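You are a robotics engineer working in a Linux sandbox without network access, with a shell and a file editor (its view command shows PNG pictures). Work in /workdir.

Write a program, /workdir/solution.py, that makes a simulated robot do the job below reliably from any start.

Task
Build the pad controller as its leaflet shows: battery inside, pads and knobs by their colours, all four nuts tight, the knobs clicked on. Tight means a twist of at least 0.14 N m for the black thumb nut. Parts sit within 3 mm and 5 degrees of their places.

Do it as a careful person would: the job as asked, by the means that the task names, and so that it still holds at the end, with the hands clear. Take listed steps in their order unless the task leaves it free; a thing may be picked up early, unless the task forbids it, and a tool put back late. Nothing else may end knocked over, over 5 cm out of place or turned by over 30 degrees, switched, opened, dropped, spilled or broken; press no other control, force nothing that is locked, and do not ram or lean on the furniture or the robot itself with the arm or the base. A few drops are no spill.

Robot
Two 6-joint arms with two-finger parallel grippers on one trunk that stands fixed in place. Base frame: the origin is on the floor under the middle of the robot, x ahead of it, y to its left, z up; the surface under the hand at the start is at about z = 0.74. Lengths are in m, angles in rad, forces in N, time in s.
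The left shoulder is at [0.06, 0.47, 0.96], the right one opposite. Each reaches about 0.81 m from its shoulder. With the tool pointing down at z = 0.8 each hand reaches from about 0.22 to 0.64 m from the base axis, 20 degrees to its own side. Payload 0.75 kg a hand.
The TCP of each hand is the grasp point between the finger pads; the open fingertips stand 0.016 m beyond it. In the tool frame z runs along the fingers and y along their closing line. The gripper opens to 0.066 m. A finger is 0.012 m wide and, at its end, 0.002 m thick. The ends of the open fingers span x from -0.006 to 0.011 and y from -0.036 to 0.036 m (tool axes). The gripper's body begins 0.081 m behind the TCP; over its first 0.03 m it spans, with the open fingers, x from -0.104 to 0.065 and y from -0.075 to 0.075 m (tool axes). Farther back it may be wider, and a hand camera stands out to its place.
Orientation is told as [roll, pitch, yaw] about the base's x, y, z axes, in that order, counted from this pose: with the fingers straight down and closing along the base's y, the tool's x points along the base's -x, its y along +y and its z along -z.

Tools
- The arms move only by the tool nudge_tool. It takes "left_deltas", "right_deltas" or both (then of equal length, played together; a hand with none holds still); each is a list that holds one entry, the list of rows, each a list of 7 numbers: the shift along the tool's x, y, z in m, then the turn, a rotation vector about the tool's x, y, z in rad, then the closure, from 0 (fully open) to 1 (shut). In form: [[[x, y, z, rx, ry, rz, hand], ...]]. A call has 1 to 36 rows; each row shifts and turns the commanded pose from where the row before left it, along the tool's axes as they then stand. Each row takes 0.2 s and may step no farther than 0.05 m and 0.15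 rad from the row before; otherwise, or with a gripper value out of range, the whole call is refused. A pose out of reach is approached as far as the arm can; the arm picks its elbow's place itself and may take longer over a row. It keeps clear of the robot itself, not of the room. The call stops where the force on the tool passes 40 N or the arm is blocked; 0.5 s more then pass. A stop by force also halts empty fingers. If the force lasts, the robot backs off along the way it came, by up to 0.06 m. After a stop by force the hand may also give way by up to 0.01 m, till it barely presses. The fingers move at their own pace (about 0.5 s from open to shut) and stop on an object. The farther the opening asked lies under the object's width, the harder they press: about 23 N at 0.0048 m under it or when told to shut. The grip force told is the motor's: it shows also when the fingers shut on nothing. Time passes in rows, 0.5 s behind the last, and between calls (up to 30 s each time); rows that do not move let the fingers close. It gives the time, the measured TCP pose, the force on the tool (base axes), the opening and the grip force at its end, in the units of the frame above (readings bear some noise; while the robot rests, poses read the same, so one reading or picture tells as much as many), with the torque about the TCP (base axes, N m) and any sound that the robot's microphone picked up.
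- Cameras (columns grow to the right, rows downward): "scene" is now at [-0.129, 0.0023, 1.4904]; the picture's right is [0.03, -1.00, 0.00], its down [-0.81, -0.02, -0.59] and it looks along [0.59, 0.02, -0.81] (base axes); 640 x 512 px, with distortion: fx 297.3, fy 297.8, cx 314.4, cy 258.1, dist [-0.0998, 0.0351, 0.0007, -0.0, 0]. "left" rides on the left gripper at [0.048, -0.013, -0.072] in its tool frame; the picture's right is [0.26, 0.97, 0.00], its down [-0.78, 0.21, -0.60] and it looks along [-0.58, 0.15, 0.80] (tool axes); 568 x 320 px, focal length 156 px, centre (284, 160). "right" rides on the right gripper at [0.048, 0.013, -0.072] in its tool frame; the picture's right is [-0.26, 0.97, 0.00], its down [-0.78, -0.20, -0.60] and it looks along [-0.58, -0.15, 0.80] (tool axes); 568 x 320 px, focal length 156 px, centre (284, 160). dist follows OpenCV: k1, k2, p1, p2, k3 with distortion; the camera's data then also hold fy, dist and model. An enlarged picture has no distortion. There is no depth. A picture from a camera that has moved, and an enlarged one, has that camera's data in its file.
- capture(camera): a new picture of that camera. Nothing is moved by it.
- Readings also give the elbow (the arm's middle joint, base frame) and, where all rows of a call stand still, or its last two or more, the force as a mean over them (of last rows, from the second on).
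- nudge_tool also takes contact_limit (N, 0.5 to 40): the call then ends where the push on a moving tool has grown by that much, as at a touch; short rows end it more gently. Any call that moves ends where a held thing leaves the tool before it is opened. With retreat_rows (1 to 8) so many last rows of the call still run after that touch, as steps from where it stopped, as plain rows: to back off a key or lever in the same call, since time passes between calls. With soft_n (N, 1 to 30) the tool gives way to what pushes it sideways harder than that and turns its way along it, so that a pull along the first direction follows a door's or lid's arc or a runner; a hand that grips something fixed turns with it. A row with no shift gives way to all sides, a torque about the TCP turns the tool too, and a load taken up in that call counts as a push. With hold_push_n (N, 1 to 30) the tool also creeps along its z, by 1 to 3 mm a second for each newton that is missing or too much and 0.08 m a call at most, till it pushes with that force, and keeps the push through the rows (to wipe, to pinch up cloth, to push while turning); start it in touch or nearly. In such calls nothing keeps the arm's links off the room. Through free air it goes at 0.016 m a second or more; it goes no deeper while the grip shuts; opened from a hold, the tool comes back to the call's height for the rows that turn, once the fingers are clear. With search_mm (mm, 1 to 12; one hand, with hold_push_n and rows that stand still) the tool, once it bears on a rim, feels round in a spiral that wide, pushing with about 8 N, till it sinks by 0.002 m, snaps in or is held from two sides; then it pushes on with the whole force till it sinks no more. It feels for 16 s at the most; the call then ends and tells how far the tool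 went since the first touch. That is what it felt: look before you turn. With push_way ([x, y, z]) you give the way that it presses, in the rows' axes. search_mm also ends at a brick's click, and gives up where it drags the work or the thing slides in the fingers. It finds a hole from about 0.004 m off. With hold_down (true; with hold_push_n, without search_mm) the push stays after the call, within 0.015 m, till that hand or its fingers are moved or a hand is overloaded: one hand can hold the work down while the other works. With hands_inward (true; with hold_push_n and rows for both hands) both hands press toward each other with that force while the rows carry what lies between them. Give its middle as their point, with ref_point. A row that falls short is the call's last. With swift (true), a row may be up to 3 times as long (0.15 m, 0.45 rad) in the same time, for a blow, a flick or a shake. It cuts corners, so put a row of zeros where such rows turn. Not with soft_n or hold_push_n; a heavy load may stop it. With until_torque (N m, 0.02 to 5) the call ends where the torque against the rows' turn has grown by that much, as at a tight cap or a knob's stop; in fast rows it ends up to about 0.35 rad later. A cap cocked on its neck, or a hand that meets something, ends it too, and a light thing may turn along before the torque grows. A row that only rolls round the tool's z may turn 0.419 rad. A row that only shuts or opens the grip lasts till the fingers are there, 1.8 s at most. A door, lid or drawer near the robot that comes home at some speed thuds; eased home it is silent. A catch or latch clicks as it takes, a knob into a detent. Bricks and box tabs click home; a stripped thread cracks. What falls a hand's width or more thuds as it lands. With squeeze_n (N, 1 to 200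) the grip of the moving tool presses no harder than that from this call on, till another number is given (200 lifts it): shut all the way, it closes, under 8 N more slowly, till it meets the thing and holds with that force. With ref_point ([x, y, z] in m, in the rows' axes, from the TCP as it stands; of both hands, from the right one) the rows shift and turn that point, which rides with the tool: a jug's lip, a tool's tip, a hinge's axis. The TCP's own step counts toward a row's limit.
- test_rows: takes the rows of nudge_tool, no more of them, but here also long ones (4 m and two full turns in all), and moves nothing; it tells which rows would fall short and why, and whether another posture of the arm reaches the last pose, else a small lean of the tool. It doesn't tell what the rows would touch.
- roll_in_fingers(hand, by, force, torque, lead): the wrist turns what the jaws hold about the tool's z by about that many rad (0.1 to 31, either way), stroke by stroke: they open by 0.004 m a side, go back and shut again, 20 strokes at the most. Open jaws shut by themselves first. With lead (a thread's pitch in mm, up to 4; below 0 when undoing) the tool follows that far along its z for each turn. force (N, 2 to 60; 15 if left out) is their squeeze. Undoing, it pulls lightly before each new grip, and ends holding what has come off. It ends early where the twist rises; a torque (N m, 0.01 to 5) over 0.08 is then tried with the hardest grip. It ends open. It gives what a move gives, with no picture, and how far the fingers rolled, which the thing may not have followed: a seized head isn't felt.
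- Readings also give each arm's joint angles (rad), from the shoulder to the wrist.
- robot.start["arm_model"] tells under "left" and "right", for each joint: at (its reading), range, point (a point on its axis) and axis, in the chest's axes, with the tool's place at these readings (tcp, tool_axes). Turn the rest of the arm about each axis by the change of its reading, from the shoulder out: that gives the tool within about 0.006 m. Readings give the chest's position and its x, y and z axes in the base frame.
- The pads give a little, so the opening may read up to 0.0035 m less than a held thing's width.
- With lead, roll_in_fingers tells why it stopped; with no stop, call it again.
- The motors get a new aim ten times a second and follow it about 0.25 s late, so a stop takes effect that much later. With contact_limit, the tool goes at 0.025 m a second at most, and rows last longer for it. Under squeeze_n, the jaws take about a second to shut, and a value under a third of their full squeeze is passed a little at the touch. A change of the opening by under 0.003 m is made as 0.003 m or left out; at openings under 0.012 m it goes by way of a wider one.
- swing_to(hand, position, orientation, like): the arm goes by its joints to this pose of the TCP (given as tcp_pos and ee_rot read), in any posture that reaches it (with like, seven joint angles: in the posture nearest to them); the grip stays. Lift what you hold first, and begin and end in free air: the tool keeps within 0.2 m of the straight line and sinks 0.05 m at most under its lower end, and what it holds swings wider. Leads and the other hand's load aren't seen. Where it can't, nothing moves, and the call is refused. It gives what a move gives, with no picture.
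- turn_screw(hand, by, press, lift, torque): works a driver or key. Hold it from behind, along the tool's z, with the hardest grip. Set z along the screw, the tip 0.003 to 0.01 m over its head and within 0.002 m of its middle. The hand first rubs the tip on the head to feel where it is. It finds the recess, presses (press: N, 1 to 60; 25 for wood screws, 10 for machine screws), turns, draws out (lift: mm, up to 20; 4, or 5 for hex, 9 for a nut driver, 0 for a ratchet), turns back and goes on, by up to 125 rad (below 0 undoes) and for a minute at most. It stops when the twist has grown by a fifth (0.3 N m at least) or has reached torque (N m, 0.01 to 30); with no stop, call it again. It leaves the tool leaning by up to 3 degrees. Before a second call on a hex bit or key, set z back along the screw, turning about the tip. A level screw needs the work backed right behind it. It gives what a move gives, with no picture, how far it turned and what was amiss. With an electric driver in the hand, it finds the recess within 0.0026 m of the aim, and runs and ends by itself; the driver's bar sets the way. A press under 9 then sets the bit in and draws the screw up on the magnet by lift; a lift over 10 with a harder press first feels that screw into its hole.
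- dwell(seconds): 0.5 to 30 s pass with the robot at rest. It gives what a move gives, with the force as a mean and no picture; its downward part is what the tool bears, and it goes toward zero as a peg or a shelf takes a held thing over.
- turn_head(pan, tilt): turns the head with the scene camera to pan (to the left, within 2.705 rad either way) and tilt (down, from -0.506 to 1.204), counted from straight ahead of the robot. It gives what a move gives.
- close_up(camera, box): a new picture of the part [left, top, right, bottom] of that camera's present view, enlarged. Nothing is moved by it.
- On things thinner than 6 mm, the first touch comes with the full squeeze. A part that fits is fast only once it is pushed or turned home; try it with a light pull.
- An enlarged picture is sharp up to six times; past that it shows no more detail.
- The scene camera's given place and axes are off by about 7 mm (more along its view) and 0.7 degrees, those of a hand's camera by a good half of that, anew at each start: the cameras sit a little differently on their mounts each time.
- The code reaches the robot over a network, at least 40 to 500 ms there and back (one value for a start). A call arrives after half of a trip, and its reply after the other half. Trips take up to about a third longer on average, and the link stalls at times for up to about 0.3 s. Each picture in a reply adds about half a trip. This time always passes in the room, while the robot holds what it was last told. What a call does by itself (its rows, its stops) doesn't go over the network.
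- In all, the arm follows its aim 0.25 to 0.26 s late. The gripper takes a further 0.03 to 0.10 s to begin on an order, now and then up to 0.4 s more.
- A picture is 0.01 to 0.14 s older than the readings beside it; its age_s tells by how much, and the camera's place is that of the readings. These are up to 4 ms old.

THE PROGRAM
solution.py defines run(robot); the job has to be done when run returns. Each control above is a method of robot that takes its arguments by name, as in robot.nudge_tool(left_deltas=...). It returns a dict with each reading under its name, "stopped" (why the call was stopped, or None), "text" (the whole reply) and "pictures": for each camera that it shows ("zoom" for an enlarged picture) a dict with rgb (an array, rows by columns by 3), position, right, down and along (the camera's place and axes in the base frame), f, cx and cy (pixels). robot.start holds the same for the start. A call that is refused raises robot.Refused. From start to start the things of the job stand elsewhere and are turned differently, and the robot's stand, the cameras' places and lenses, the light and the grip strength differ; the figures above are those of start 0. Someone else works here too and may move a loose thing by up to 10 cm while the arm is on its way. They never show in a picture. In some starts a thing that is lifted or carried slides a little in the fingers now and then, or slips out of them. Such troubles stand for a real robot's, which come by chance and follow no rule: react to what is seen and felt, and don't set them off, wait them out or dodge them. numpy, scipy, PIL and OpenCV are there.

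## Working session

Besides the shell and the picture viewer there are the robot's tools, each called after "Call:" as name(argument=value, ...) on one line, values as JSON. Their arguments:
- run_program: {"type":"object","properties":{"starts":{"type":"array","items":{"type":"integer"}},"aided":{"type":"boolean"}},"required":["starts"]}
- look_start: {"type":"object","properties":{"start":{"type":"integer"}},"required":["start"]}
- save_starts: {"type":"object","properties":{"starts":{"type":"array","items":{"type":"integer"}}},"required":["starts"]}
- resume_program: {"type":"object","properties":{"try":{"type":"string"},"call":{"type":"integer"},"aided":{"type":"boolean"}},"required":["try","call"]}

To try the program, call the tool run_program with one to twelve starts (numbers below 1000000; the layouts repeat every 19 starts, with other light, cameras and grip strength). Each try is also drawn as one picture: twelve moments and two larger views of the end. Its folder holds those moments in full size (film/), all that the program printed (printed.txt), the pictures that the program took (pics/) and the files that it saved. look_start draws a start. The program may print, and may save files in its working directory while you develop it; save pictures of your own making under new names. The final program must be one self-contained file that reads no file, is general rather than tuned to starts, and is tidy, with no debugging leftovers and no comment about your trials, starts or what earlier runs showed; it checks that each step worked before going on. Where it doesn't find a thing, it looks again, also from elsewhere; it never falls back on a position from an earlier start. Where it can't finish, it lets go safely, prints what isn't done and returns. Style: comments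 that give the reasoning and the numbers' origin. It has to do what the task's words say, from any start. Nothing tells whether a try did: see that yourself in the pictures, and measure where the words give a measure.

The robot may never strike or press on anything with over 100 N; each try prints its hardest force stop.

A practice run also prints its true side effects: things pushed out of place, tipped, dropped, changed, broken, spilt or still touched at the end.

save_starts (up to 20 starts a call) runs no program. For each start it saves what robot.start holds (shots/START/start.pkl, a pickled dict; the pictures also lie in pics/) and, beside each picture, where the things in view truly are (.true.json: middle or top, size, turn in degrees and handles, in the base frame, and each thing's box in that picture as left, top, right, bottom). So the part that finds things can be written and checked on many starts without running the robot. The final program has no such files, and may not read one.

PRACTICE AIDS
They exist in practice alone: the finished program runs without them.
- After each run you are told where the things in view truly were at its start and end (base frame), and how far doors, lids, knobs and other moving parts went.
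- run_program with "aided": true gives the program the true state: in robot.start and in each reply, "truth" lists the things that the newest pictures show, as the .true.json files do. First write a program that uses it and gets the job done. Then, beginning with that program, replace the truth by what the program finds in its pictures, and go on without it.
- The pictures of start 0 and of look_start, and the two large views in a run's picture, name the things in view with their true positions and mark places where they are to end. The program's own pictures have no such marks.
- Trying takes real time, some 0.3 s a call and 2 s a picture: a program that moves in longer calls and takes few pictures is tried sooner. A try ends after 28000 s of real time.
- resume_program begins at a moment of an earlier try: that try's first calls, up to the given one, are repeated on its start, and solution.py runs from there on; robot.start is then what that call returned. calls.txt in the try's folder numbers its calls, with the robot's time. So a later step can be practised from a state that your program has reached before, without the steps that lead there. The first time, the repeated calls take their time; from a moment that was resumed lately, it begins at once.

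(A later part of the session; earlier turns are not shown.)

Call:
run_program(starts=[43,48,49,51,53,54,55,56,57,58,60,61], aided=true)

```text
start 43: the program ran to its end; ended at 2018 s after 1636 calls; force stops 0; side effects: none; picture: runs/029_start43/film.png
truly, at the start (base frame, m): pad controller case middle [0.565, 0.09, 0.765], turned 97.0 degrees; block battery middle [0.303, 0.082, 0.748], turned -126.0 degrees; green circuit board middle [0.343, 0.38, 0.761], turned -106.0 degrees; red drum pad middle [0.372, 0.18, 0.747], turned 108.0 degrees; yellow drum pad middle [0.306, 0.156, 0.747], turned 147.0 degrees; green drum pad middle [0.387, 0.279, 0.747], turned 129.0 degrees; blue drum pad middle [0.446, 0.215, 0.747], turned 43.0 degrees; blue drum pad middle [0.324, 0.222, 0.747], turned -169.0 degrees; red drum pad middle [0.425, 0.372, 0.747], turned -114.0 degrees; yellow drum pad middle [0.328, 0.275, 0.748], turned -146.0 degrees; green drum pad middle [0.444, 0.088, 0.747], turned 38.0 degrees; white face plate middle [0.558, -0.164, 0.759], turned -91.0 degrees; black thumb nut middle [0.42, -0.04, 0.747], turned 160.0 degrees; black thumb nut middle [0.399, 0.024, 0.747], turned -111.0 degrees; black thumb nut middle [0.416, -0.174, 0.747], turned 51.0 degrees; black thumb nut middle [0.339, -0.232, 0.747], turned 106.0 degrees
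truly, at the end (base frame, m): pad controller case middle [0.347, -0.062, 0.765], turned 91.0 degrees; block battery middle [0.347, -0.062, 0.755], turned 91.0 degrees; green circuit board middle [0.348, -0.061, 0.779], turned 91.0 degrees; red drum pad middle [0.347, -0.115, 0.777], turned -179.0 degrees; yellow drum pad middle [0.346, -0.08, 0.777], turned 2.0 degrees; green drum pad middle [0.389, -0.007, 0.777], turned -179.0 degrees; blue drum pad middle [0.391, -0.114, 0.777], turned 91.0 degrees; blue drum pad middle [0.344, -0.008, 0.777], turned -89.0 degrees; red drum pad middle [0.39, -0.079, 0.777], turned -89.0 degrees; yellow drum pad middle [0.39, -0.043, 0.777], turned 1.0 degrees; green drum pad middle [0.345, -0.044, 0.777], turned 91.0 degrees; white face plate middle [0.348, -0.062, 0.778], turned 91.0 degrees; black thumb nut middle [0.407, -0.146, 0.786], turned -133.0 degrees; black thumb nut middle [0.291, -0.149, 0.786], turned 153.0 degrees; black thumb nut middle [0.287, 0.023, 0.786], turned 71.0 degrees; black thumb nut middle [0.403, 0.026, 0.786], turned 63.0 degrees
Trouble: the left arm stopped in row 14 (left hand): the held thing left the tool.
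Trouble: the fingers closed to 0 mm on the plate.
Trouble: the fingers closed to 0 mm on the plate.
Trouble: the right arm stopped in row 33 (right hand): the held thing left the tool.
The pad controller is built.
calls 1636 pics 336 real 2538 cpu 52

start 48: the program ran to its end; ended at 1459 s after 1392 calls; force stops 0; side effects: none; picture: runs/029_start48/film.png
truly, at the start (base frame, m): pad controller case middle [0.54, -0.005, 0.765], turned -90.0 degrees; block battery middle [0.403, 0.014, 0.748], turned 25.0 degrees; green circuit board middle [0.458, 0.227, 0.768], turned -179.0 degrees; red drum pad middle [0.345, 0.186, 0.747], turned -63.0 degrees; yellow drum pad middle [0.355, 0.123, 0.747], turned 61.0 degrees; green drum pad middle [0.291, 0.323, 0.747], turned 44.0 degrees; blue drum pad middle [0.289, 0.129, 0.747], turned -88.0 degrees; red drum pad middle [0.298, 0.266, 0.747], turned 140.0 degrees; yellow drum pad middle [0.363, 0.348, 0.747], turned -48.0 degrees; white face plate middle [0.564, -0.244, 0.759], turned -99.0 degrees; black thumb nut middle [0.364, -0.095, 0.747], turned 5.0 degrees; black thumb nut middle [0.367, -0.054, 0.747], turned 91.0 degrees; black thumb nut middle [0.359, -0.163, 0.747], turned 132.0 degrees; black thumb nut middle [0.392, -0.208, 0.747], turned -51.0 degrees; small orange knob middle [0.335, 0.023, 0.748], turned 71.0 degrees; small black knob middle [0.322, -0.272, 0.748], turned 100.0 degrees
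truly, at the end (base frame, m): pad controller case middle [0.347, -0.03, 0.765], turned -90.0 degrees; block battery middle [0.346, -0.029, 0.756], turned -90.0 degrees; green circuit board middle [0.347, -0.03, 0.779], turned -91.0 degrees; red drum pad middle [0.305, -0.012, 0.777], turned -1.0 degrees; yellow drum pad middle [0.305, -0.048, 0.777], turned 89.0 degrees; green drum pad middle [0.349, -0.049, 0.777], turned 89.0 degrees; blue drum pad middle [0.306, 0.024, 0.777], turned -91.0 degrees; blue drum pad middle [0.348, -0.084, 0.777], turned -1.0 degrees; red drum pad middle [0.349, 0.024, 0.777], turned -91.0 degrees; yellow drum pad middle [0.349, -0.013, 0.777], turned 90.0 degrees; green drum pad middle [0.304, -0.083, 0.777], turned 179.0 degrees; white face plate middle [0.347, -0.031, 0.778], turned -90.0 degrees; black thumb nut middle [0.288, -0.116, 0.786], turned -21.0 degrees; black thumb nut middle [0.404, -0.117, 0.786], turned 77.0 degrees; black thumb nut middle [0.405, 0.055, 0.786], turned 69.0 degrees; black thumb nut middle [0.289, 0.056, 0.786], turned -53.0 degrees
The pad controller is built.
calls 1392 pics 294 real 1853 cpu 42

start 49: the program ran to its end; ended at 1767 s after 1479 calls; force stops 0; side effects: none; picture: runs/029_start49/film.png
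truly, at the start (base frame, m): pad controller case middle [0.572, -0.047, 0.765], turned 2.0 degrees; block battery middle [0.419, 0.005, 0.748], turned 72.0 degrees; green circuit board middle [0.514, 0.222, 0.762], turned -77.0 degrees; red drum pad middle [0.477, 0.076, 0.747], turned -90.0 degrees; yellow drum pad middle [0.354, 0.033, 0.747], turned -37.0 degrees; green drum pad middle [0.351, 0.295, 0.747], turned -148.0 degrees; blue drum pad middle [0.538, 0.102, 0.747], turned 23.0 degrees; blue drum pad middle [0.302, 0.248, 0.747], turned -91.0 degrees; red drum pad middle [0.337, 0.165, 0.747], turned -92.0 degrees; yellow drum pad middle [0.39, 0.238, 0.747], turned 120.0 degrees; green drum pad middle [0.345, 0.093, 0.747], turned -110.0 degrees; white face plate middle [0.546, -0.246, 0.759], turned -93.0 degrees; black thumb nut middle [0.384, -0.082, 0.747], turned 2.0 degrees; black thumb nut middle [0.425, -0.108, 0.747], turned 4.0 degrees; black thumb nut middle [0.384, -0.182, 0.747], turned 103.0 degrees; black thumb nut middle [0.33, -0.257, 0.747], turned -135.0 degrees
truly, at the end (base frame, m): pad controller case middle [0.343, 0.033, 0.765], turned 91.0 degrees; block battery middle [0.344, 0.032, 0.756], turned 91.0 degrees; green circuit board middle [0.344, 0.033, 0.779], turned 91.0 degrees; red drum pad middle [0.342, -0.021, 0.777], turned -89.0 degrees; yellow drum pad middle [0.342, 0.015, 0.777], turned 1.0 degrees; green drum pad middle [0.385, 0.088, 0.777], turned -90.0 degrees; blue drum pad middle [0.387, -0.02, 0.777], turned 1.0 degrees; blue drum pad middle [0.341, 0.087, 0.777], turned -89.0 degrees; red drum pad middle [0.386, 0.016, 0.777], turned -180.0 degrees; yellow drum pad middle [0.386, 0.052, 0.777],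 turned 91.0 degrees; green drum pad middle [0.341, 0.052, 0.777], turned -89.0 degrees; white face plate middle [0.343, 0.033, 0.778], turned 91.0 degrees; black thumb nut middle [0.284, 0.118, 0.786], turned 54.0 degrees; black thumb nut middle [0.4, 0.12, 0.786], turned -80.0 degrees; black thumb nut middle [0.402, -0.052, 0.786], turned 92.0 degrees; black thumb nut middle [0.286, -0.054, 0.786], turned -117.0 degrees
Trouble: the purple knob is not where it was.
The pad controller is built.
calls 1479 pics 314 real 2228 cpu 49

start 51: the program ran to its end; ended at 5948 s after 2222 calls; force stops 0; side effects: none; picture: runs/029_start51/film.png
truly, at the start (base frame, m): pad controller case middle [0.583, 0.031, 0.765], turned 90.0 degrees; block battery middle [0.397, 0.059, 0.748], turned -142.0 degrees; green circuit board middle [0.637, 0.282, 0.769], turned -142.0 degrees; red drum pad middle [0.386, 0.158, 0.747], turned -104.0 degrees; yellow drum pad middle [0.335, -0.01, 0.747], turned -72.0 degrees; green drum pad middle [0.335, 0.327, 0.747], turned -107.0 degrees; blue drum pad middle [0.396, 0.209, 0.747], turned 159.0 degrees; blue drum pad middle [0.336, 0.154, 0.747], turned -5.0 degrees; red drum pad middle [0.333, 0.226, 0.747], turned -23.0 degrees; yellow drum pad middle [0.449, 0.289, 0.747], turned -109.0 degrees; green drum pad middle [0.402, -0.004, 0.747], turned -151.0 degrees; white face plate middle [0.601, -0.278, 0.759], turned -95.0 degrees; black thumb nut middle [0.472, -0.028, 0.747], turned 166.0 degrees; black thumb nut middle [0.392, -0.125, 0.747], turned -151.0 degrees; black thumb nut middle [0.297, -0.096, 0.747], turned -167.0 degrees; black thumb nut middle [0.482, -0.252, 0.747], turned -28.0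 degrees
truly, at the end (base frame, m): pad controller case middle [0.34, 0.01, 0.765], turned 91.0 degrees; block battery middle [0.341, 0.01, 0.756], turned 92.0 degrees; green circuit board middle [0.34, 0.01, 0.779], turned 91.0 degrees; red drum pad middle [0.34, -0.043, 0.777], turned -89.0 degrees; yellow drum pad middle [0.339, -0.008, 0.777], turned -89.0 degrees; green drum pad middle [0.381, 0.066, 0.777], turned 2.0 degrees; blue drum pad middle [0.337, 0.065, 0.777], turned -178.0 degrees; blue drum pad middle [0.384, -0.042, 0.777], turned 91.0 degrees; red drum pad middle [0.383, -0.006, 0.777], turned -89.0 degrees; yellow drum pad middle [0.382, 0.03, 0.777], turned -179.0 degrees; green drum pad middle [0.338, 0.029, 0.777], turned -89.0 degrees; white face plate middle [0.339, 0.01, 0.778], turned 91.0 degrees; black thumb nut middle [0.28, 0.095, 0.786], turned -173.0 degrees; black thumb nut middle [-0.085, 0.156, 0.056], turned -121.0 degrees; black thumb nut middle [0.4, -0.074, 0.786], turned 152.0 degrees; black thumb nut middle [0.396, 0.098, 0.786], turned 35.0 degrees
Trouble: the nut is not at its place.
Trouble: no nut is to be seen.
Trouble: no nut is to be seen.
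Trouble: no nut is to be seen.
Trouble: no nut is to be seen.
Trouble: no nut is to be seen.
Trouble: no nut is to be seen.
Trouble: no nut is to be seen.
Trouble: no nut is to be seen.
Trouble: no nut is to be seen.
Trouble: no nut is to be seen.
Trouble: no nut is to be seen.
Trouble: no nut is to be seen.
Not done: nut, orange knob, black knob, purple knob, black knob, orange knob
calls 2222 pics 731 real 13203 cpu 8008

start 53: the program ran to its end; ended at 1630 s after 1331 calls; force stops 0; side effects: none; picture: runs/029_start53/film.png
truly, at the start (base frame, m): pad controller case middle [0.494, 0.006, 0.765], turned 2.0 degrees; block battery middle [0.347, -0.093, 0.748], turned -98.0 degrees; green circuit board middle [0.517, 0.316, 0.751], turned 64.0 degrees; red drum pad middle [0.445, 0.157, 0.747], turned -168.0 degrees; yellow drum pad middle [0.321, -0.021, 0.747], turned -113.0 degrees; green drum pad middle [0.333, 0.266, 0.747], turned 44.0 degrees; blue drum pad middle [0.373, 0.203, 0.747], turned 177.0 degrees; blue drum pad middle [0.323, 0.112, 0.747], turned -66.0 degrees; red drum pad middle [0.32, 0.198, 0.747], turned -112.0 degrees; yellow drum pad middle [0.388, 0.251, 0.747], turned -90.0 degrees; green drum pad middle [0.32, 0.05, 0.747], turned -134.0 degrees; white face plate middle [0.575, -0.285, 0.759], turned -77.0 degrees; black thumb nut middle [0.505, -0.138, 0.747], turned -96.0 degrees; black thumb nut middle [0.442, -0.104, 0.747], turned -48.0 degrees; black thumb nut middle [0.418, -0.163, 0.747], turned 65.0 degrees; black thumb nut middle [0.317, -0.273, 0.747], turned -96.0 degrees
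truly, at the end (base frame, m): pad controller case middle [0.376, -0.023, 0.765], turned 98.0 degrees; block battery middle [0.376, -0.023, 0.756], turned 98.0 degrees; green circuit board middle [0.376, -0.023, 0.779], turned 98.0 degrees; red drum pad middle [0.382, -0.076, 0.777], turned 98.0 degrees; yellow drum pad middle [0.377, -0.041, 0.777], turned -171.0 degrees; green drum pad middle [0.41, 0.037, 0.777], turned -171.0 degrees; blue drum pad middle [0.367, 0.031, 0.777], turned -172.0 degrees; blue drum pad middle [0.426, -0.07, 0.777], turned 8.0 degrees; red drum pad middle [0.421, -0.035, 0.777], turned 98.0 degrees; yellow drum pad middle [0.416, 0.002, 0.777], turned -171.0 degrees; green drum pad middle [0.371, -0.006, 0.777], turned -82.0 degrees; white face plate middle [0.376, -0.023, 0.778], turned 98.0 degrees; black thumb nut middle [0.421, 0.07, 0.786], turned -118.0 degrees; black thumb nut middle [0.445, -0.1, 0.786], turned -68.0 degrees; black thumb nut middle [0.306, 0.054, 0.786], turned 63.0 degrees; black thumb nut middle [0.331, -0.117, 0.786], turned -118.0 degrees
Trouble: the green pad is not where it was.
The pad controller is built.
calls 1331 pics 296 real 2087 cpu 51

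start 54: the program ran to its end; ended at 1563 s after 1482 calls; force stops 0; side effects: none; picture: runs/029_start54/film.png
truly, at the start (base frame, m): pad controller case middle [0.585, 0.036, 0.765], turned -79.0 degrees; block battery middle [0.375, 0.16, 0.748], turned 118.0 degrees; green circuit board middle [0.556, 0.324, 0.768], turned 139.0 degrees; red drum pad middle [0.46, 0.159, 0.747], turned 157.0 degrees; yellow drum pad middle [0.29, 0.082, 0.747], turned 174.0 degrees; green drum pad middle [0.284, 0.345, 0.747], turned 115.0 degrees; blue drum pad middle [0.388, 0.244, 0.747], turned 141.0 degrees; blue drum pad middle [0.368, 0.093, 0.747], turned -147.0 degrees; red drum pad middle [0.283, 0.203, 0.747], turned -88.0 degrees; yellow drum pad middle [0.318, 0.271, 0.747], turned 121.0 degrees; green drum pad middle [0.458, 0.053, 0.747], turned -156.0 degrees; white face plate middle [0.599, -0.262, 0.759], turned -91.0 degrees; black thumb nut middle [0.419, -0.029, 0.747], turned -4.0 degrees; black thumb nut middle [0.486, -0.207, 0.747], turned -17.0 degrees; black thumb nut middle [0.381, -0.1, 0.747], turned 108.0 degrees; black thumb nut middle [0.409, -0.201, 0.747], turned -63.0 degrees
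truly, at the end (base frame, m): pad controller case middle [0.357, 0.001, 0.765], turned -179.0 degrees; block battery middle [0.357, 0.002, 0.756], turned -179.0 degrees; green circuit board middle [0.358, 0.002, 0.779], turned -179.0 degrees; red drum pad middle [0.411, 0.0, 0.777], turned -179.0 degrees; yellow drum pad middle [0.339, 0.043, 0.777], turned -179.0 degrees; green drum pad middle [0.303, 0.042, 0.777], turned 1.0 degrees; blue drum pad middle [0.411, 0.044, 0.777], turned 91.0 degrees; blue drum pad middle [0.304, -0.001, 0.777], turned -179.0 degrees; red drum pad middle [0.375, 0.043, 0.777], turned 1.0 degrees; yellow drum pad middle [0.376, 0.0, 0.777], turned -180.0 degrees; green drum pad middle [0.339, -0.001, 0.777], turned 91.0 degrees; white face plate middle [0.356, 0.0, 0.778], turned -179.0 degrees; black thumb nut middle [0.442, 0.061, 0.786], turned -5.0 degrees; black thumb nut middle [0.272, -0.058, 0.786], turned -7.0 degrees; black thumb nut middle [0.27, 0.058, 0.786], turned 113.0 degrees; black thumb nut middle [0.444, -0.055, 0.786], turned -93.0 degrees
The pad controller is built.
calls 1482 pics 299 real 2197 cpu 42

start 55: the program ran to its end; ended at 1628 s after 1386 calls; force stops 0; side effects: none; picture: runs/029_start55/film.png
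truly, at the start (base frame, m): pad controller case middle [0.553, 0.072, 0.765], turned 13.0 degrees; block battery middle [0.406, 0.092, 0.748], turned 83.0 degrees; green circuit board middle [0.496, 0.324, 0.768], turned 155.0 degrees; red drum pad middle [0.449, 0.257, 0.747], turned 150.0 degrees; yellow drum pad middle [0.323, 0.125, 0.747], turned 88.0 degrees; green drum pad middle [0.308, 0.378, 0.747], turned 75.0 degrees; blue drum pad middle [0.397, 0.313, 0.747], turned -93.0 degrees; blue drum pad middle [0.328, 0.207, 0.747], turned -139.0 degrees; red drum pad middle [0.301, 0.31, 0.747], turned -119.0 degrees; green drum pad middle [0.387, 0.173, 0.747], turned -112.0 degrees; white face plate middle [0.549, -0.239, 0.759], turned -93.0 degrees; black thumb nut middle [0.503, -0.069, 0.747], turned -69.0 degrees; black thumb nut middle [0.393, -0.052, 0.747], turned -59.0 degrees; black thumb nut middle [0.39, -0.17, 0.747], turned 123.0 degrees; black thumb nut middle [0.392, -0.246, 0.747], turned -177.0 degrees; small orange knob middle [0.308, 0.006, 0.748], turned -148.0 degrees
truly, at the end (base frame, m): pad controller case middle [0.344, -0.022, 0.765], turned -92.0 degrees; block battery middle [0.343, -0.022, 0.756], turned -92.0 degrees; green circuit board middle [0.344, -0.022, 0.779], turned -92.0 degrees; red drum pad middle [0.302, -0.003, 0.777], turned 88.0 degrees; yellow drum pad middle [0.301, -0.038, 0.777], turned 88.0 degrees; green drum pad middle [0.345, -0.04, 0.777], turned -92.0 degrees; blue drum pad middle [0.304, 0.033, 0.777], turned -92.0 degrees; blue drum pad middle [0.344, -0.076, 0.777], turned -92.0 degrees; red drum pad middle [0.348, 0.032, 0.777], turned -2.0 degrees; yellow drum pad middle [0.347, -0.004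, 0.777], turned -3.0 degrees; green drum pad middle [0.3, -0.074, 0.777], turned -92.0 degrees; white face plate middle [0.344, -0.023, 0.778], turned -92.0 degrees; black thumb nut middle [0.288, 0.066, 0.786], turned -132.0 degrees; black thumb nut middle [0.399, -0.11, 0.786], turned -60.0 degrees; black thumb nut middle [0.404, 0.062, 0.786], turned 179.0 degrees; black thumb nut middle [0.283, -0.106, 0.786], turned 179.0 degrees
The pad controller is built.
calls 1386 pics 298 real 2083 cpu 43

start 56: the program ran to its end; ended at 1873 s after 1547 calls; force stops 0; side effects: none; picture: runs/029_start56/film.png
truly, at the start (base frame, m): pad controller case middle [0.557, -0.021, 0.765], turned -87.0 degrees; block battery middle [0.377, 0.027, 0.748], turned 166.0 degrees; green circuit board middle [0.506, 0.275, 0.768], turned 12.0 degrees; red drum pad middle [0.47, 0.141, 0.747], turned 93.0 degrees; yellow drum pad middle [0.38, 0.097, 0.747], turned 101.0 degrees; green drum pad middle [0.297, 0.308, 0.747], turned -108.0 degrees; blue drum pad middle [0.339, 0.242, 0.747], turned 30.0 degrees; blue drum pad middle [0.296, 0.162, 0.747], turned -80.0 degrees; red drum pad middle [0.29, 0.247, 0.747], turned 81.0 degrees; yellow drum pad middle [0.353, 0.336, 0.747], turned 12.0 degrees; green drum pad middle [0.439, 0.062, 0.747], turned -178.0 degrees; white face plate middle [0.553, -0.253, 0.759], turned -94.0 degrees; black thumb nut middle [0.41, -0.019, 0.747], turned 102.0 degrees; black thumb nut middle [0.397, -0.148, 0.747], turned -139.0 degrees; black thumb nut middle [0.385, -0.192, 0.747], turned -84.0 degrees; black thumb nut middle [0.377, -0.276, 0.747], turned -48.0 degrees
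truly, at the end (base frame, m): pad controller case middle [0.368, -0.002, 0.765], turned -180.0 degrees; block battery middle [0.368, -0.002, 0.756], turned 180.0 degrees; green circuit board middle [0.368, -0.003, 0.779], turned -180.0 degrees; red drum pad middle [0.421, -0.004, 0.777], turned 90.0 degrees; yellow drum pad middle [0.386, -0.005, 0.777], turned 0.0 degrees; green drum pad middle [0.314, 0.039, 0.777], turned 90.0 degrees; blue drum pad middle [0.421, 0.04, 0.777], turned 0.0 degrees; blue drum pad middle [0.313, -0.005, 0.777], turned -90.0 degrees; red drum pad middle [0.386, 0.04, 0.777], turned 91.0 degrees; yellow drum pad middle [0.349, 0.04, 0.777], turned 0.0 degrees; green drum pad middle [0.35, -0.005, 0.777], turned -179.0 degrees; white face plate middle [0.368, -0.002, 0.778], turned -180.0 degrees; black thumb nut middle [0.453, 0.056, 0.786], turned 102.0 degrees; black thumb nut middle [0.281, 0.055, 0.786], turned -125.0 degrees; black thumb nut middle [0.454, -0.06, 0.786], turned -100.0 degrees; black thumb nut middle [0.282, -0.061, 0.786], turned -50.0 degrees
Trouble: the yellow pad sits so in the fingers that its place is out of reach.
Trouble: the blue pad sits so in the fingers that its place is out of reach.
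Trouble: the orange knob didn't click.
The pad controller is built.
calls 1547 pics 320 real 2499 cpu 54

start 57: the program ran to its end; ended at 1453 s after 1339 calls; force stops 0; side effects: none; picture: runs/029_start57/film.png
truly, at the start (base frame, m): pad controller case middle [0.54, -0.005, 0.765], turned -90.0 degrees; block battery middle [0.42, 0.005, 0.748], turned 113.0 degrees; green circuit board middle [0.477, 0.258, 0.768], turned 37.0 degrees; yellow drum pad middle [0.422, 0.118, 0.747], turned 8.0 degrees; green drum pad middle [0.318, 0.308, 0.747], turned -93.0 degrees; blue drum pad middle [0.287, 0.108, 0.747], turned -78.0 degrees; red drum pad middle [0.314, 0.25, 0.747], turned 108.0 degrees; green drum pad middle [0.35, 0.114, 0.747], turned 85.0 degrees; white face plate middle [0.574, -0.271, 0.759], turned -91.0 degrees; black thumb nut middle [0.393, -0.054, 0.747], turned 16.0 degrees; black thumb nut middle [0.381, -0.11, 0.747], turned 36.0 degrees; black thumb nut middle [0.359, -0.188, 0.747], turned -59.0 degrees; black thumb nut middle [0.457, -0.303, 0.747], turned 77.0 degrees; small orange knob middle [0.321, 0.018, 0.748], turned 103.0 degrees; small black knob middle [0.397, -0.24, 0.748], turned -150.0 degrees; small purple knob middle [0.286, -0.158, 0.748], turned 51.0 degrees
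truly, at the end (base frame, m): pad controller case middle [0.361, 0.003, 0.765], turned 179.0 degrees; block battery middle [0.36, 0.003, 0.756], turned 179.0 degrees; green circuit board middle [0.361, 0.003, 0.779], turned 179.0 degrees; red drum pad middle [0.415, 0.0, 0.777], turned 179.0 degrees; yellow drum pad middle [0.379, 0.001, 0.777], turned -1.0 degrees; green drum pad middle [0.308, 0.046, 0.777], turned 88.0 degrees; blue drum pad middle [0.416, 0.044, 0.777], turned -1.0 degrees; blue drum pad middle [0.307, 0.002, 0.777], turned 178.0 degrees; red drum pad middle [0.38, 0.045, 0.777], turned 179.0 degrees; yellow drum pad middle [0.344, 0.045, 0.777], turned 178.0 degrees; green drum pad middle [0.343, 0.002, 0.777], turned 89.0 degrees; white face plate middle [0.361, 0.002, 0.778], turned 179.0 degrees; black thumb nut middle [0.276, 0.062, 0.786], turned -22.0 degrees; black thumb nut middle [0.448, 0.059, 0.786], turned -20.0 degrees; black thumb nut middle [0.274, -0.054, 0.786], turned -42.0 degrees; black thumb nut middle [0.446, -0.057, 0.786], turned 86.0 degrees
Trouble: the nut is not where it was.
The pad controller is built.
calls 1339 pics 294 real 1902 cpu 51

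start 58: the program ran to its end; ended at 1752 s after 1402 calls; force stops 0; side effects: none; picture: runs/029_start58/film.png
truly, at the start (base frame, m): pad controller case middle [0.589, -0.038, 0.765], turned -95.0 degrees; block battery middle [0.462, -0.119, 0.748], turned 75.0 degrees; green circuit board middle [0.435, 0.247, 0.766], turned 169.0 degrees; red drum pad middle [0.389, 0.105, 0.747], turned 132.0 degrees; yellow drum pad middle [0.298, 0.034, 0.747], turned 142.0 degrees; green drum pad middle [0.297, 0.225, 0.747], turned 1.0 degrees; blue drum pad middle [0.366, 0.019, 0.747], turned 122.0 degrees; red drum pad middle [0.304, 0.13, 0.747], turned -119.0 degrees; green drum pad middle [0.526, 0.11, 0.747], turned -67.0 degrees; white face plate middle [0.586, -0.281, 0.759], turned -76.0 degrees; black thumb nut middle [0.424, -0.174, 0.747], turned 117.0 degrees; black thumb nut middle [0.391, -0.246, 0.747], turned -66.0 degrees; black thumb nut middle [0.388, -0.102, 0.747], turned -35.0 degrees; black thumb nut middle [0.462, -0.275, 0.747], turned 172.0 degrees; small orange knob middle [0.284, -0.061, 0.748], turned 128.0 degrees; small black knob middle [0.427, -0.299, 0.748], turned 179.0 degrees
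truly, at the end (base frame, m): pad controller case middle [0.338, -0.029, 0.765], turned -90.0 degrees; green circuit board middle [0.339, -0.029, 0.779], turned -90.0 degrees; red drum pad middle [0.297, -0.011, 0.777], turned 90.0 degrees; yellow drum pad middle [0.297, -0.047, 0.777], turned 179.0 degrees; green drum pad middle [0.341, -0.047, 0.777], turned 90.0 degrees; blue drum pad middle [0.297, 0.025, 0.777], turned -91.0 degrees; blue drum pad middle [0.341, -0.083, 0.777], turned -179.0 degrees; red drum pad middle [0.341, 0.024, 0.777], turned -90.0 degrees; yellow drum pad middle [0.341, -0.011, 0.777], turned -90.0 degrees; green drum pad middle [0.296, -0.083, 0.777], turned -90.0 degrees; white face plate middle [0.339, -0.029, 0.778], turned -90.0 degrees; black thumb nut middle [0.396, 0.056, 0.786], turned 54.0 degrees; black thumb nut middle [0.28, 0.057, 0.786], turned -68.0 degrees; black thumb nut middle [0.28, -0.115, 0.786], turned -67.0 degrees; black thumb nut middle [0.396, -0.116, 0.786], turned 170.0 degrees; small orange knob middle [0.384, 0.029, 0.788], turned 101.0 degrees
The pad controller is built.
calls 1402 pics 298 real 2208 cpu 43

start 60: the program ran to its end; ended at 2322 s after 1684 calls; force stops 0; side effects: none; picture: runs/029_start60/film.png
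truly, at the start (base frame, m): pad controller case middle [0.615, 0.136, 0.765], turned -96.0 degrees; block battery middle [0.392, 0.111, 0.748], turned 138.0 degrees; green circuit board middle [0.553, 0.393, 0.768], turned -56.0 degrees; red drum pad middle [0.374, 0.297, 0.747], turned -64.0 degrees; yellow drum pad middle [0.467, 0.144, 0.747], turned -143.0 degrees; green drum pad middle [0.445, 0.442, 0.747], turned -77.0 degrees; blue drum pad middle [0.448, 0.295, 0.747], turned -103.0 degrees; blue drum pad middle [0.387, 0.407, 0.747], turned 117.0 degrees; red drum pad middle [0.395, 0.349, 0.747], turned 33.0 degrees; green drum pad middle [0.409, 0.208, 0.747], turned -65.0 degrees; white face plate middle [0.617, -0.116, 0.759], turned -89.0 degrees; black thumb nut middle [0.489, 0.005, 0.747], turned -5.0 degrees; black thumb nut middle [0.473, 0.074, 0.747], turned 107.0 degrees; black thumb nut middle [0.434, -0.076, 0.747], turned -129.0 degrees; black thumb nut middle [0.475, -0.251, 0.747], turned -31.0 degrees; small orange knob middle [0.386, -0.029, 0.748], turned -133.0 degrees
truly, at the end (base frame, m): pad controller case middle [0.39, -0.14, 0.765], turned -94.0 degrees; block battery middle [0.39, -0.141, 0.756], turned -93.0 degrees; green circuit board middle [0.39, -0.14, 0.779], turned -94.0 degrees; red drum pad middle [0.349, -0.119, 0.777], turned -4.0 degrees; yellow drum pad middle [0.347, -0.155, 0.777], turned 86.0 degrees; green drum pad middle [0.391, -0.159, 0.777], turned -3.0 degrees; blue drum pad middle [0.389, -0.195, 0.777], turned -4.0 degrees; blue drum pad middle [0.352, -0.084, 0.777], turned 175.0 degrees; red drum pad middle [0.396, -0.087, 0.777], turned 86.0 degrees; yellow drum pad middle [0.394, -0.123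, 0.777], turned -94.0 degrees; green drum pad middle [0.344, -0.191, 0.777], turned 87.0 degrees; white face plate middle [0.391, -0.14, 0.778], turned -93.0 degrees; black thumb nut middle [0.338, -0.05, 0.786], turned -116.0 degrees; black thumb nut middle [0.454, -0.058, 0.786], turned 38.0 degrees; black thumb nut middle [0.443, -0.229, 0.786], turned 179.0 degrees; black thumb nut middle [0.327, -0.222, 0.786], turned -17.0 degrees
Trouble: the nut is not where it was.
Trouble: the purple knob is not in the fingers as it should be.
Trouble: the purple knob is not in the fingers as it should be.
The pad controller is built.
calls 1684 pics 370 real 2773 cpu 66

start 61: the program ran to its end; ended at 2213 s after 1655 calls; force stops 0; side effects: none; picture: runs/029_start61/film.png
truly, at the start (base frame, m): pad controller case middle [0.64, -0.105, 0.765], turned -90.0 degrees; block battery middle [0.508, -0.144, 0.748], turned 33.0 degrees; green circuit board middle [0.702, 0.161, 0.767], turned 98.0 degrees; red drum pad middle [0.458, -0.007, 0.747], turned -81.0 degrees; yellow drum pad middle [0.503, 0.077, 0.747], turned 22.0 degrees; green drum pad middle [0.405, 0.273, 0.747], turned 88.0 degrees; blue drum pad middle [0.474, 0.137, 0.747], turned -69.0 degrees; blue drum pad middle [0.406, 0.015, 0.747], turned -9.0 degrees; red drum pad middle [0.399, 0.129, 0.747], turned 74.0 degrees; yellow drum pad middle [0.413, 0.206, 0.747], turned 57.0 degrees; green drum pad middle [0.584, 0.074, 0.747], turned -12.0 degrees; white face plate middle [0.631, -0.352, 0.759], turned -90.0 degrees; black thumb nut middle [0.537, -0.072, 0.747], turned 5.0 degrees; black thumb nut middle [0.493, -0.211, 0.747], turned 86.0 degrees; black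 thumb nut middle [0.462, -0.284, 0.747], turned -149.0 degrees; black thumb nut middle [0.502, -0.338, 0.747], turned 170.0 degrees
truly, at the end (base frame, m): pad controller case middle [0.425, -0.004, 0.765], turned 92.0 degrees; block battery middle [0.424, -0.004, 0.756], turned 92.0 degrees; green circuit board middle [0.424, -0.003, 0.779], turned 92.0 degrees; red drum pad middle [0.423, -0.057, 0.777], turned -178.0 degrees; yellow drum pad middle [0.422, -0.021, 0.777], turned -89.0 degrees; green drum pad middle [0.465, 0.051, 0.777], turned -179.0 degrees; blue drum pad middle [0.467, -0.056, 0.777], turned -89.0 degrees; blue drum pad middle [0.421, 0.05, 0.777], turned 1.0 degrees; red drum pad middle [0.466, -0.02, 0.777], turned 92.0 degrees; yellow drum pad middle [0.465, 0.016, 0.777], turned 1.0 degrees; green drum pad middle [0.422, 0.015, 0.777], turned -89.0 degrees; white face plate middle [0.424, -0.004, 0.778], turned 92.0 degrees; black thumb nut middle [0.48, 0.084, 0.786], turned 142.0 degrees; black thumb nut middle [0.364, 0.08, 0.786], turned -118.0 degrees; black thumb nut middle [0.369, -0.092, 0.786], turned -134.0 degrees; black thumb nut middle [0.485, -0.088, 0.786], turned -169.0 degrees
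Trouble: the nut is not where it was.
Trouble: the orange knob is not where it was.
The pad controller is built.
calls 1655 pics 351 real 2718 cpu 63
```

```bash
cd /workdir; n=$(grep -m1 "TROUBLE" runs/029_start51/trace.txt | awk '{print $1}'); awk -v n=$n '$1>=n-45 && $1<=n' runs/029_start51/trace.txt | grep -vE "inspect|find_large|survey|identify|roll" | cut -c1-190 | tail -32
```

```text
 836    941     settle (285.0 103.6 74.1 y151.4 t0.0) 0.80 arr(4, 3) = 0.67  [3 calls] 
 839    944     lower left (285.0 103.6 65.1 y151.4 t0.0) = 5.44 F[-0.5  0.6 10.7] tool(286.6 103.1 70.6 y151.1 t0.6) [3 calls] 
 843    947     lower left (285.0 103.6 65.1 y151.4 t0.0) = 5.20 F[-1.7  2.1 14.1] tool(286.0 104.4 70.3 y151.4 t0.2) [3 calls] 
 847    950     lower left (285.0 103.6 65.1 y151.4 t0.0) = 5.33 F[-2.7  4.6 16.2] tool(285.8 104.3 70.5 y151.3 t0.2) [3 calls] 
 852    954     settle (286.4 105.8 74.1 y151.4 t0.0) 0.80 arr(4, 3) = 0.55  [4 calls] 
 855    956     lower left (286.4 105.8 65.1 y151.4 t0.0) = 5.20 F[-2.5  5.1 12.6] tool(286.2 105.7 70.3 y151.5 t0.2) [3 calls] 
 859    960     lower left (286.4 105.8 65.1 y151.4 t0.0) = 5.35 F[-1.3  2.4 16.1] tool(287.6 104.3 70.5 y151.5 t0.5) [3 calls] 
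 863    963     lower left (286.4 105.8 65.1 y151.4 t0.0) = 5.24 F[-1.1  2.2 17. ] tool(288.1 104.3 70.4 y151.4 t0.5) [3 calls] 
 869    968     settle (282.4 103.5 74.1 y151.4 t0.0) 0.80 arr(4, 3) = 0.65  [5 calls] 
 874    972     lower left (282.4 103.5 65.1 y151.4 t0.0) = 1.63 F[-2.3  1.9 12.4] tool(282.9 101.8 66.8 y151.3 t0.3) [5 calls] 
 876    974   !! nudge_tool None {'heard': 'thud'}
 876    974   fingers_to 22.80 = None gap 22.4 tool(282.7 100.4 67.9 y151.3 t0.4)  
 878    976   fingers_to 66.00 = None gap 65.6 tool(282.7 101.7 109.7 y151.1 t0.4)  
 879    976     fit#179 sight s0.90 L711 d[ 0.1 -0.  -0.9 -0.1 -0.4 -0.1]
 879    976   sight left case(342.7 21.3 -0.9 y91.3 t0.3) = None (342.7 21.3 -0.9 y91.2 t0.3) true-est [ -1.7 -11.1   0.3] y91.0 t0  
 880    976     fit#180 is_seated s0.19 L98 d[ 0.6  1.   0.  -0.1  0.1  0. ]
 880    976     fit#180 is_seated s0.33 L102 d[ 0.3  8.6 -3.5  3.2 13.6 -0.1]
 880    976   TROUBLE is_seated the nut is not at its place
 880    976 > let_go 
 880    976   > look_round 
```

```bash
cd /workdir && awk '$1>=818 && $1<=836' runs/029_start51/trace.txt | grep -vE "inspect|find_large|survey|identify|roll|settle|fingers_to" | cut -c1-190 | tail -12; grep -E "sight left case" runs/029_start51/trace.txt | awk '{print $1,$12,$13,$14,$15,$16,$17,$18,$19,$20,$21}' | awk 'NR%2' | head -24
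```

```text
 824    931     lower left (283.2 104.7 65.1 y151.4 t0.0) = 5.19 F[-2.7  5.7 11.5] tool(282.4 105.4 70.3 y151.2 t0.2) [3 calls] 
 828    934     lower left (283.2 104.7 65.1 y151.4 t0.0) = 5.27 F[-1.4  3.6 15.4] tool(283.1 104.4 70.4 y151.2 t0.5) [3 calls] 
 832    938     lower left (283.2 104.7 65.1 y151.4 t0.0) = 5.01 F[-1.8  5.1 10.9] tool(283.4 104.6 70.1 y151.1 t0.0) [3 calls] 
149 (584.9 43.3 -0.7 y90.4 t0.1) true-est [ -1.9 -12.3 0.1]
186 (341.3 21.0 -1.1 y90.7 t0.1) true-est [ -2.3 -12. 0.5]
215 (340.7 20.6 -1.0 y90.4 t0.1) true-est [ -1.7 -11.6 0.4]
281 (339.7 21.9 -1.1 y90.1 t0.2) true-est [ -1.7 -12.9 0.5]
333 (339.7 21.1 -1.0 y90.3 t0.3) true-est [ -1.7 -12. 0.4]
358 (340.1 20.5 -0.9 y90.3 t0.2) true-est [ -2.2 -11.4 0.3]
389 (339.6 22.0 -0.8 y90.3 t0.2) true-est [ -1.6 -12.9 0.2]
417 (339.2 21.5 -1.2 y90.2 t0.2) true-est [ -1.3 -12.5 0.6]
465 (340.3 21.4 -1.3 y90.3 t0.1) true-est [ -2.2 -11.4 0.7]
492 (340.9 20.9 -0.4 y90.2 t0.1) true-est [ -2.9 -10.8 -0.2]
879 (342.7 21.3 -0.9 y91.2 t0.3) true-est [ -1.7 -11.1 0.3]
993 (342.9 21.4 -0.9 y91.4 t0.4) true-est [ -2.8 -11.2 0.3]
1007 (341.6 20.3 -0.8 y91.4 t0.1) true-est [ -1.6 -10.2 0.2]
1029 (341.7 20.8 -0.8 y91.4 t0.1) true-est [ -1.7 -10.7 0.2]
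1047 (341.8 20.5 -0.4 y91.6 t0.1) true-est [ -1.8 -10.4 -0.2]
1089 (342.6 21.5 -0.8 y91.7 t0.2) true-est [ -2.6 -11.4 0.2]
1224 (341.1 21.0 -0.5 y92.0 t0.1) true-est [ -1.1 -10. -0.1]
1237 (341.5 21.0 -0.6 y92.0 t0.2) true-est [-1.5 -9.9 0. ]
1259 (341.2 21.0 -0.6 y91.9 t0.2) true-est [-1.2 -9.9 0. ]
1280 (341.7 20.9 -0.6 y91.6 t0.2) true-est [ -1.7 -10.8 0.
1317 (342.3 21.6 -0.1 y91.8 t0.0) true-est [ -2.3 -11.6 -0.5]
```

```bash
cd /workdir && awk '$1>=780 && $1<=822' runs/029_start51/trace.txt | grep -vE "inspect|find_large|survey|identify|roll|fingers_to" | cut -c1-190 | tail -22
```

```text
 782    897     lower left (283.8 105.7 65.1 y151.4 t0.0) = 5.58 F[ 1.2 -0.2 13.9] tool(287.5 104.4 70.7 y151.2 t0.9) [3 calls] 
 786    900     settle (283.8 103.6 74.1 y151.4 t0.0) 0.80 arr(4, 3) = 0.60  [3 calls] 
 789    903     lower left (283.8 103.6 65.1 y151.4 t0.0) = 5.39 F[-0.2  2.8  7.8] tool(283.9 104.4 70.5 y151.3 t0.1) [3 calls] 
 793    906     lower left (283.8 103.6 65.1 y151.4 t0.0) = 5.33 F[-2.3  4.  10.4] tool(283.3 104.5 70.5 y151.4 t0.3) [3 calls] 
 797    909     lower left (283.8 103.6 65.1 y151.4 t0.0) = 5.40 F[-0.9  2.   9.5] tool(284.0 104.1 70.5 y151.4 t0.2) [3 calls] 
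 804    915     settle (285.0 105.7 74.1 y151.4 t0.0) 0.80 arr(4, 3) = 0.53  [6 calls] 
 807    917     lower left (285.0 105.7 65.1 y151.4 t0.0) = 5.23 F[ 0.   2.  12.4] tool(284.7 105.2 70.4 y151.5 t0.2) [3 calls] 
 811    921     lower left (285.0 105.7 65.1 y151.4 t0.0) = 5.24 F[-2.   3.9  9.4] tool(285.3 105.7 70.4 y151.7 t0.4) [3 calls] 
 815    924     lower left (285.0 105.7 65.1 y151.4 t0.0) = 5.21 F[-1.5  2.5 14. ] tool(284.8 105.8 70.4 y151.7 t0.1) [3 calls] 
 821    929     settle (283.2 104.7 74.1 y151.4 t0.0) 0.80 arr(4, 3) = 0.50  [5 calls] 
```

```bash
cd /workdir; awk '$1>=725 && $1<=780' runs/029_start51/trace.txt | grep -vE "inspect|find_large|survey|identify|roll|fingers_to" | cut -c1-190 | tail -28
```

```text
 726    851     fit#175 sight s0.92 L98 d[-5.7 -3.2  1.4 -0.3  0.3 -0. ]
 726    851   sight left nut(300.9 161.3 -0.1 y180.0 t0.1) = None (306.4 164.4 0.7 y180.0 t0.0) true-est [ -3.3 -11.4  -1.2] y149.0 t0  
 727    852   settle (306.3 164.4 37.7 y180.0 t0.0) 1.80 = 1.51   
 728    853   settle (306.3 164.4 25.7 y180.0 t0.0) 1.20 = 0.99   
 732    856     fit#176 sight_load s0.94 L73 d[-0.3 -0.1 -0.6 -0.2  0.9 -0. ]
 732    856   sight_load left = None held tip-in-part [-5.9  0.1  4.4] up-in-tool [0.3 0.2] gap 19.2 true-est [ -3.  -10.6  -1.2] y149.0 t0  
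 732    856 > mount left slot nut [86. 58.] (86.0 58.0 -701.1 y60.0 t0.0)
 734    858     fit#177 sight s0.82 L534 d[ 0.7 -4.7 -0.9 -0.1 -0.3  0. ]
 734    858   sight left case(338.0 20.5 0.5 y91.3 t0.1) = None (342.7 21.3 -0.9 y91.3 t0.3) true-est [ -2.6 -11.1   0.3] y91.0 t0  
 735    858     fit#178 sight_load s0.86 L74 d[ 0.1 -0.  -0.4 -0.3  1.3  0. ]
 735    858     fit#178 sight_load s0.85 L74 d[-0.  -0.  -0.5 -0.3  1.9  0.1]
 735    858     fit#178 sight_load s0.87 L73 d[-0.1 -0.  -0.4 -0.4  2.1  0.5]
 735    858   sight_load left = None held tip-in-part [-6.   0.1  4.5] up-in-tool [0.1 0.3] gap 19.2 true-est [ -3.1 -10.7  -0.5] y121.0 t0  
 735    858   > seat left slot nut [86. 58.] (284.4 104.7 58.8 y151.4 t0.0)
 738    862     settle (284.4 104.7 74.1 y151.4 t0.0) 0.80 arr(4, 3) = 0.25  [3 calls] 
 741    864     lower left (284.4 104.7 65.1 y151.4 t0.0) = 6.45 F[-0.2  1.4 10.1] tool(285.5 102.4 71.6 y151.2 t0.3) [3 calls] 
 745    867     lower left (284.4 104.7 65.1 y151.4 t0.0) = 6.32 F[-1.6  3.  10.8] tool(282.3 102.9 71.5 y151.0 t0.1) [3 calls] 
 749    870     lower left (284.4 104.7 65.1 y151.4 t0.0) = 6.43 F[-1.3  2.5  9.9] tool(283.2 102.9 71.6 y151.0 t0.3) [3 calls] 
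 755    875     settle (285.6 104.7 74.1 y151.4 t0.0) 0.80 arr(4, 3) = 0.75  [5 calls] 
 758    878     lower left (285.6 104.7 65.1 y151.4 t0.0) = 5.92 F[ 1.8 -1.   9. ] tool(285.6 103.8 71.1 y151.4 t0.3) [3 calls] 
 762    881     lower left (285.6 104.7 65.1 y151.4 t0.0) = 6.49 F[-1.6  3.5 10.4] tool(283.8 104.7 71.6 y151.4 t0.1) [3 calls] 
 766    884     lower left (285.6 104.7 65.1 y151.4 t0.0) = 5.88 F[ 0.6  0.7 12.2] tool(284.1 104.4 71.0 y151.2 t0.2) [3 calls] 
 771    888     settle (283.8 105.7 74.1 y151.4 t0.0) 0.80 arr(4, 3) = 0.73  [4 calls] 
 774    891     lower left (283.8 105.7 65.1 y151.4 t0.0) = 6.25 F[-0.3  1.4 13.4] tool(284.6 104.8 71.4 y151.3 t0.5) [3 calls] 
 778    894     lower left (283.8 105.7 65.1 y151.4 t0.0) = 5.93 F[-2.2  3.4 12.9] tool(283.4 105.6 71.1 y151.3 t0.2) [3 calls] 
```

```bash
cd /workdir && python dev/show.py runs/029_start51 2 700 177 178 179 176
```

```text
(no output)
```

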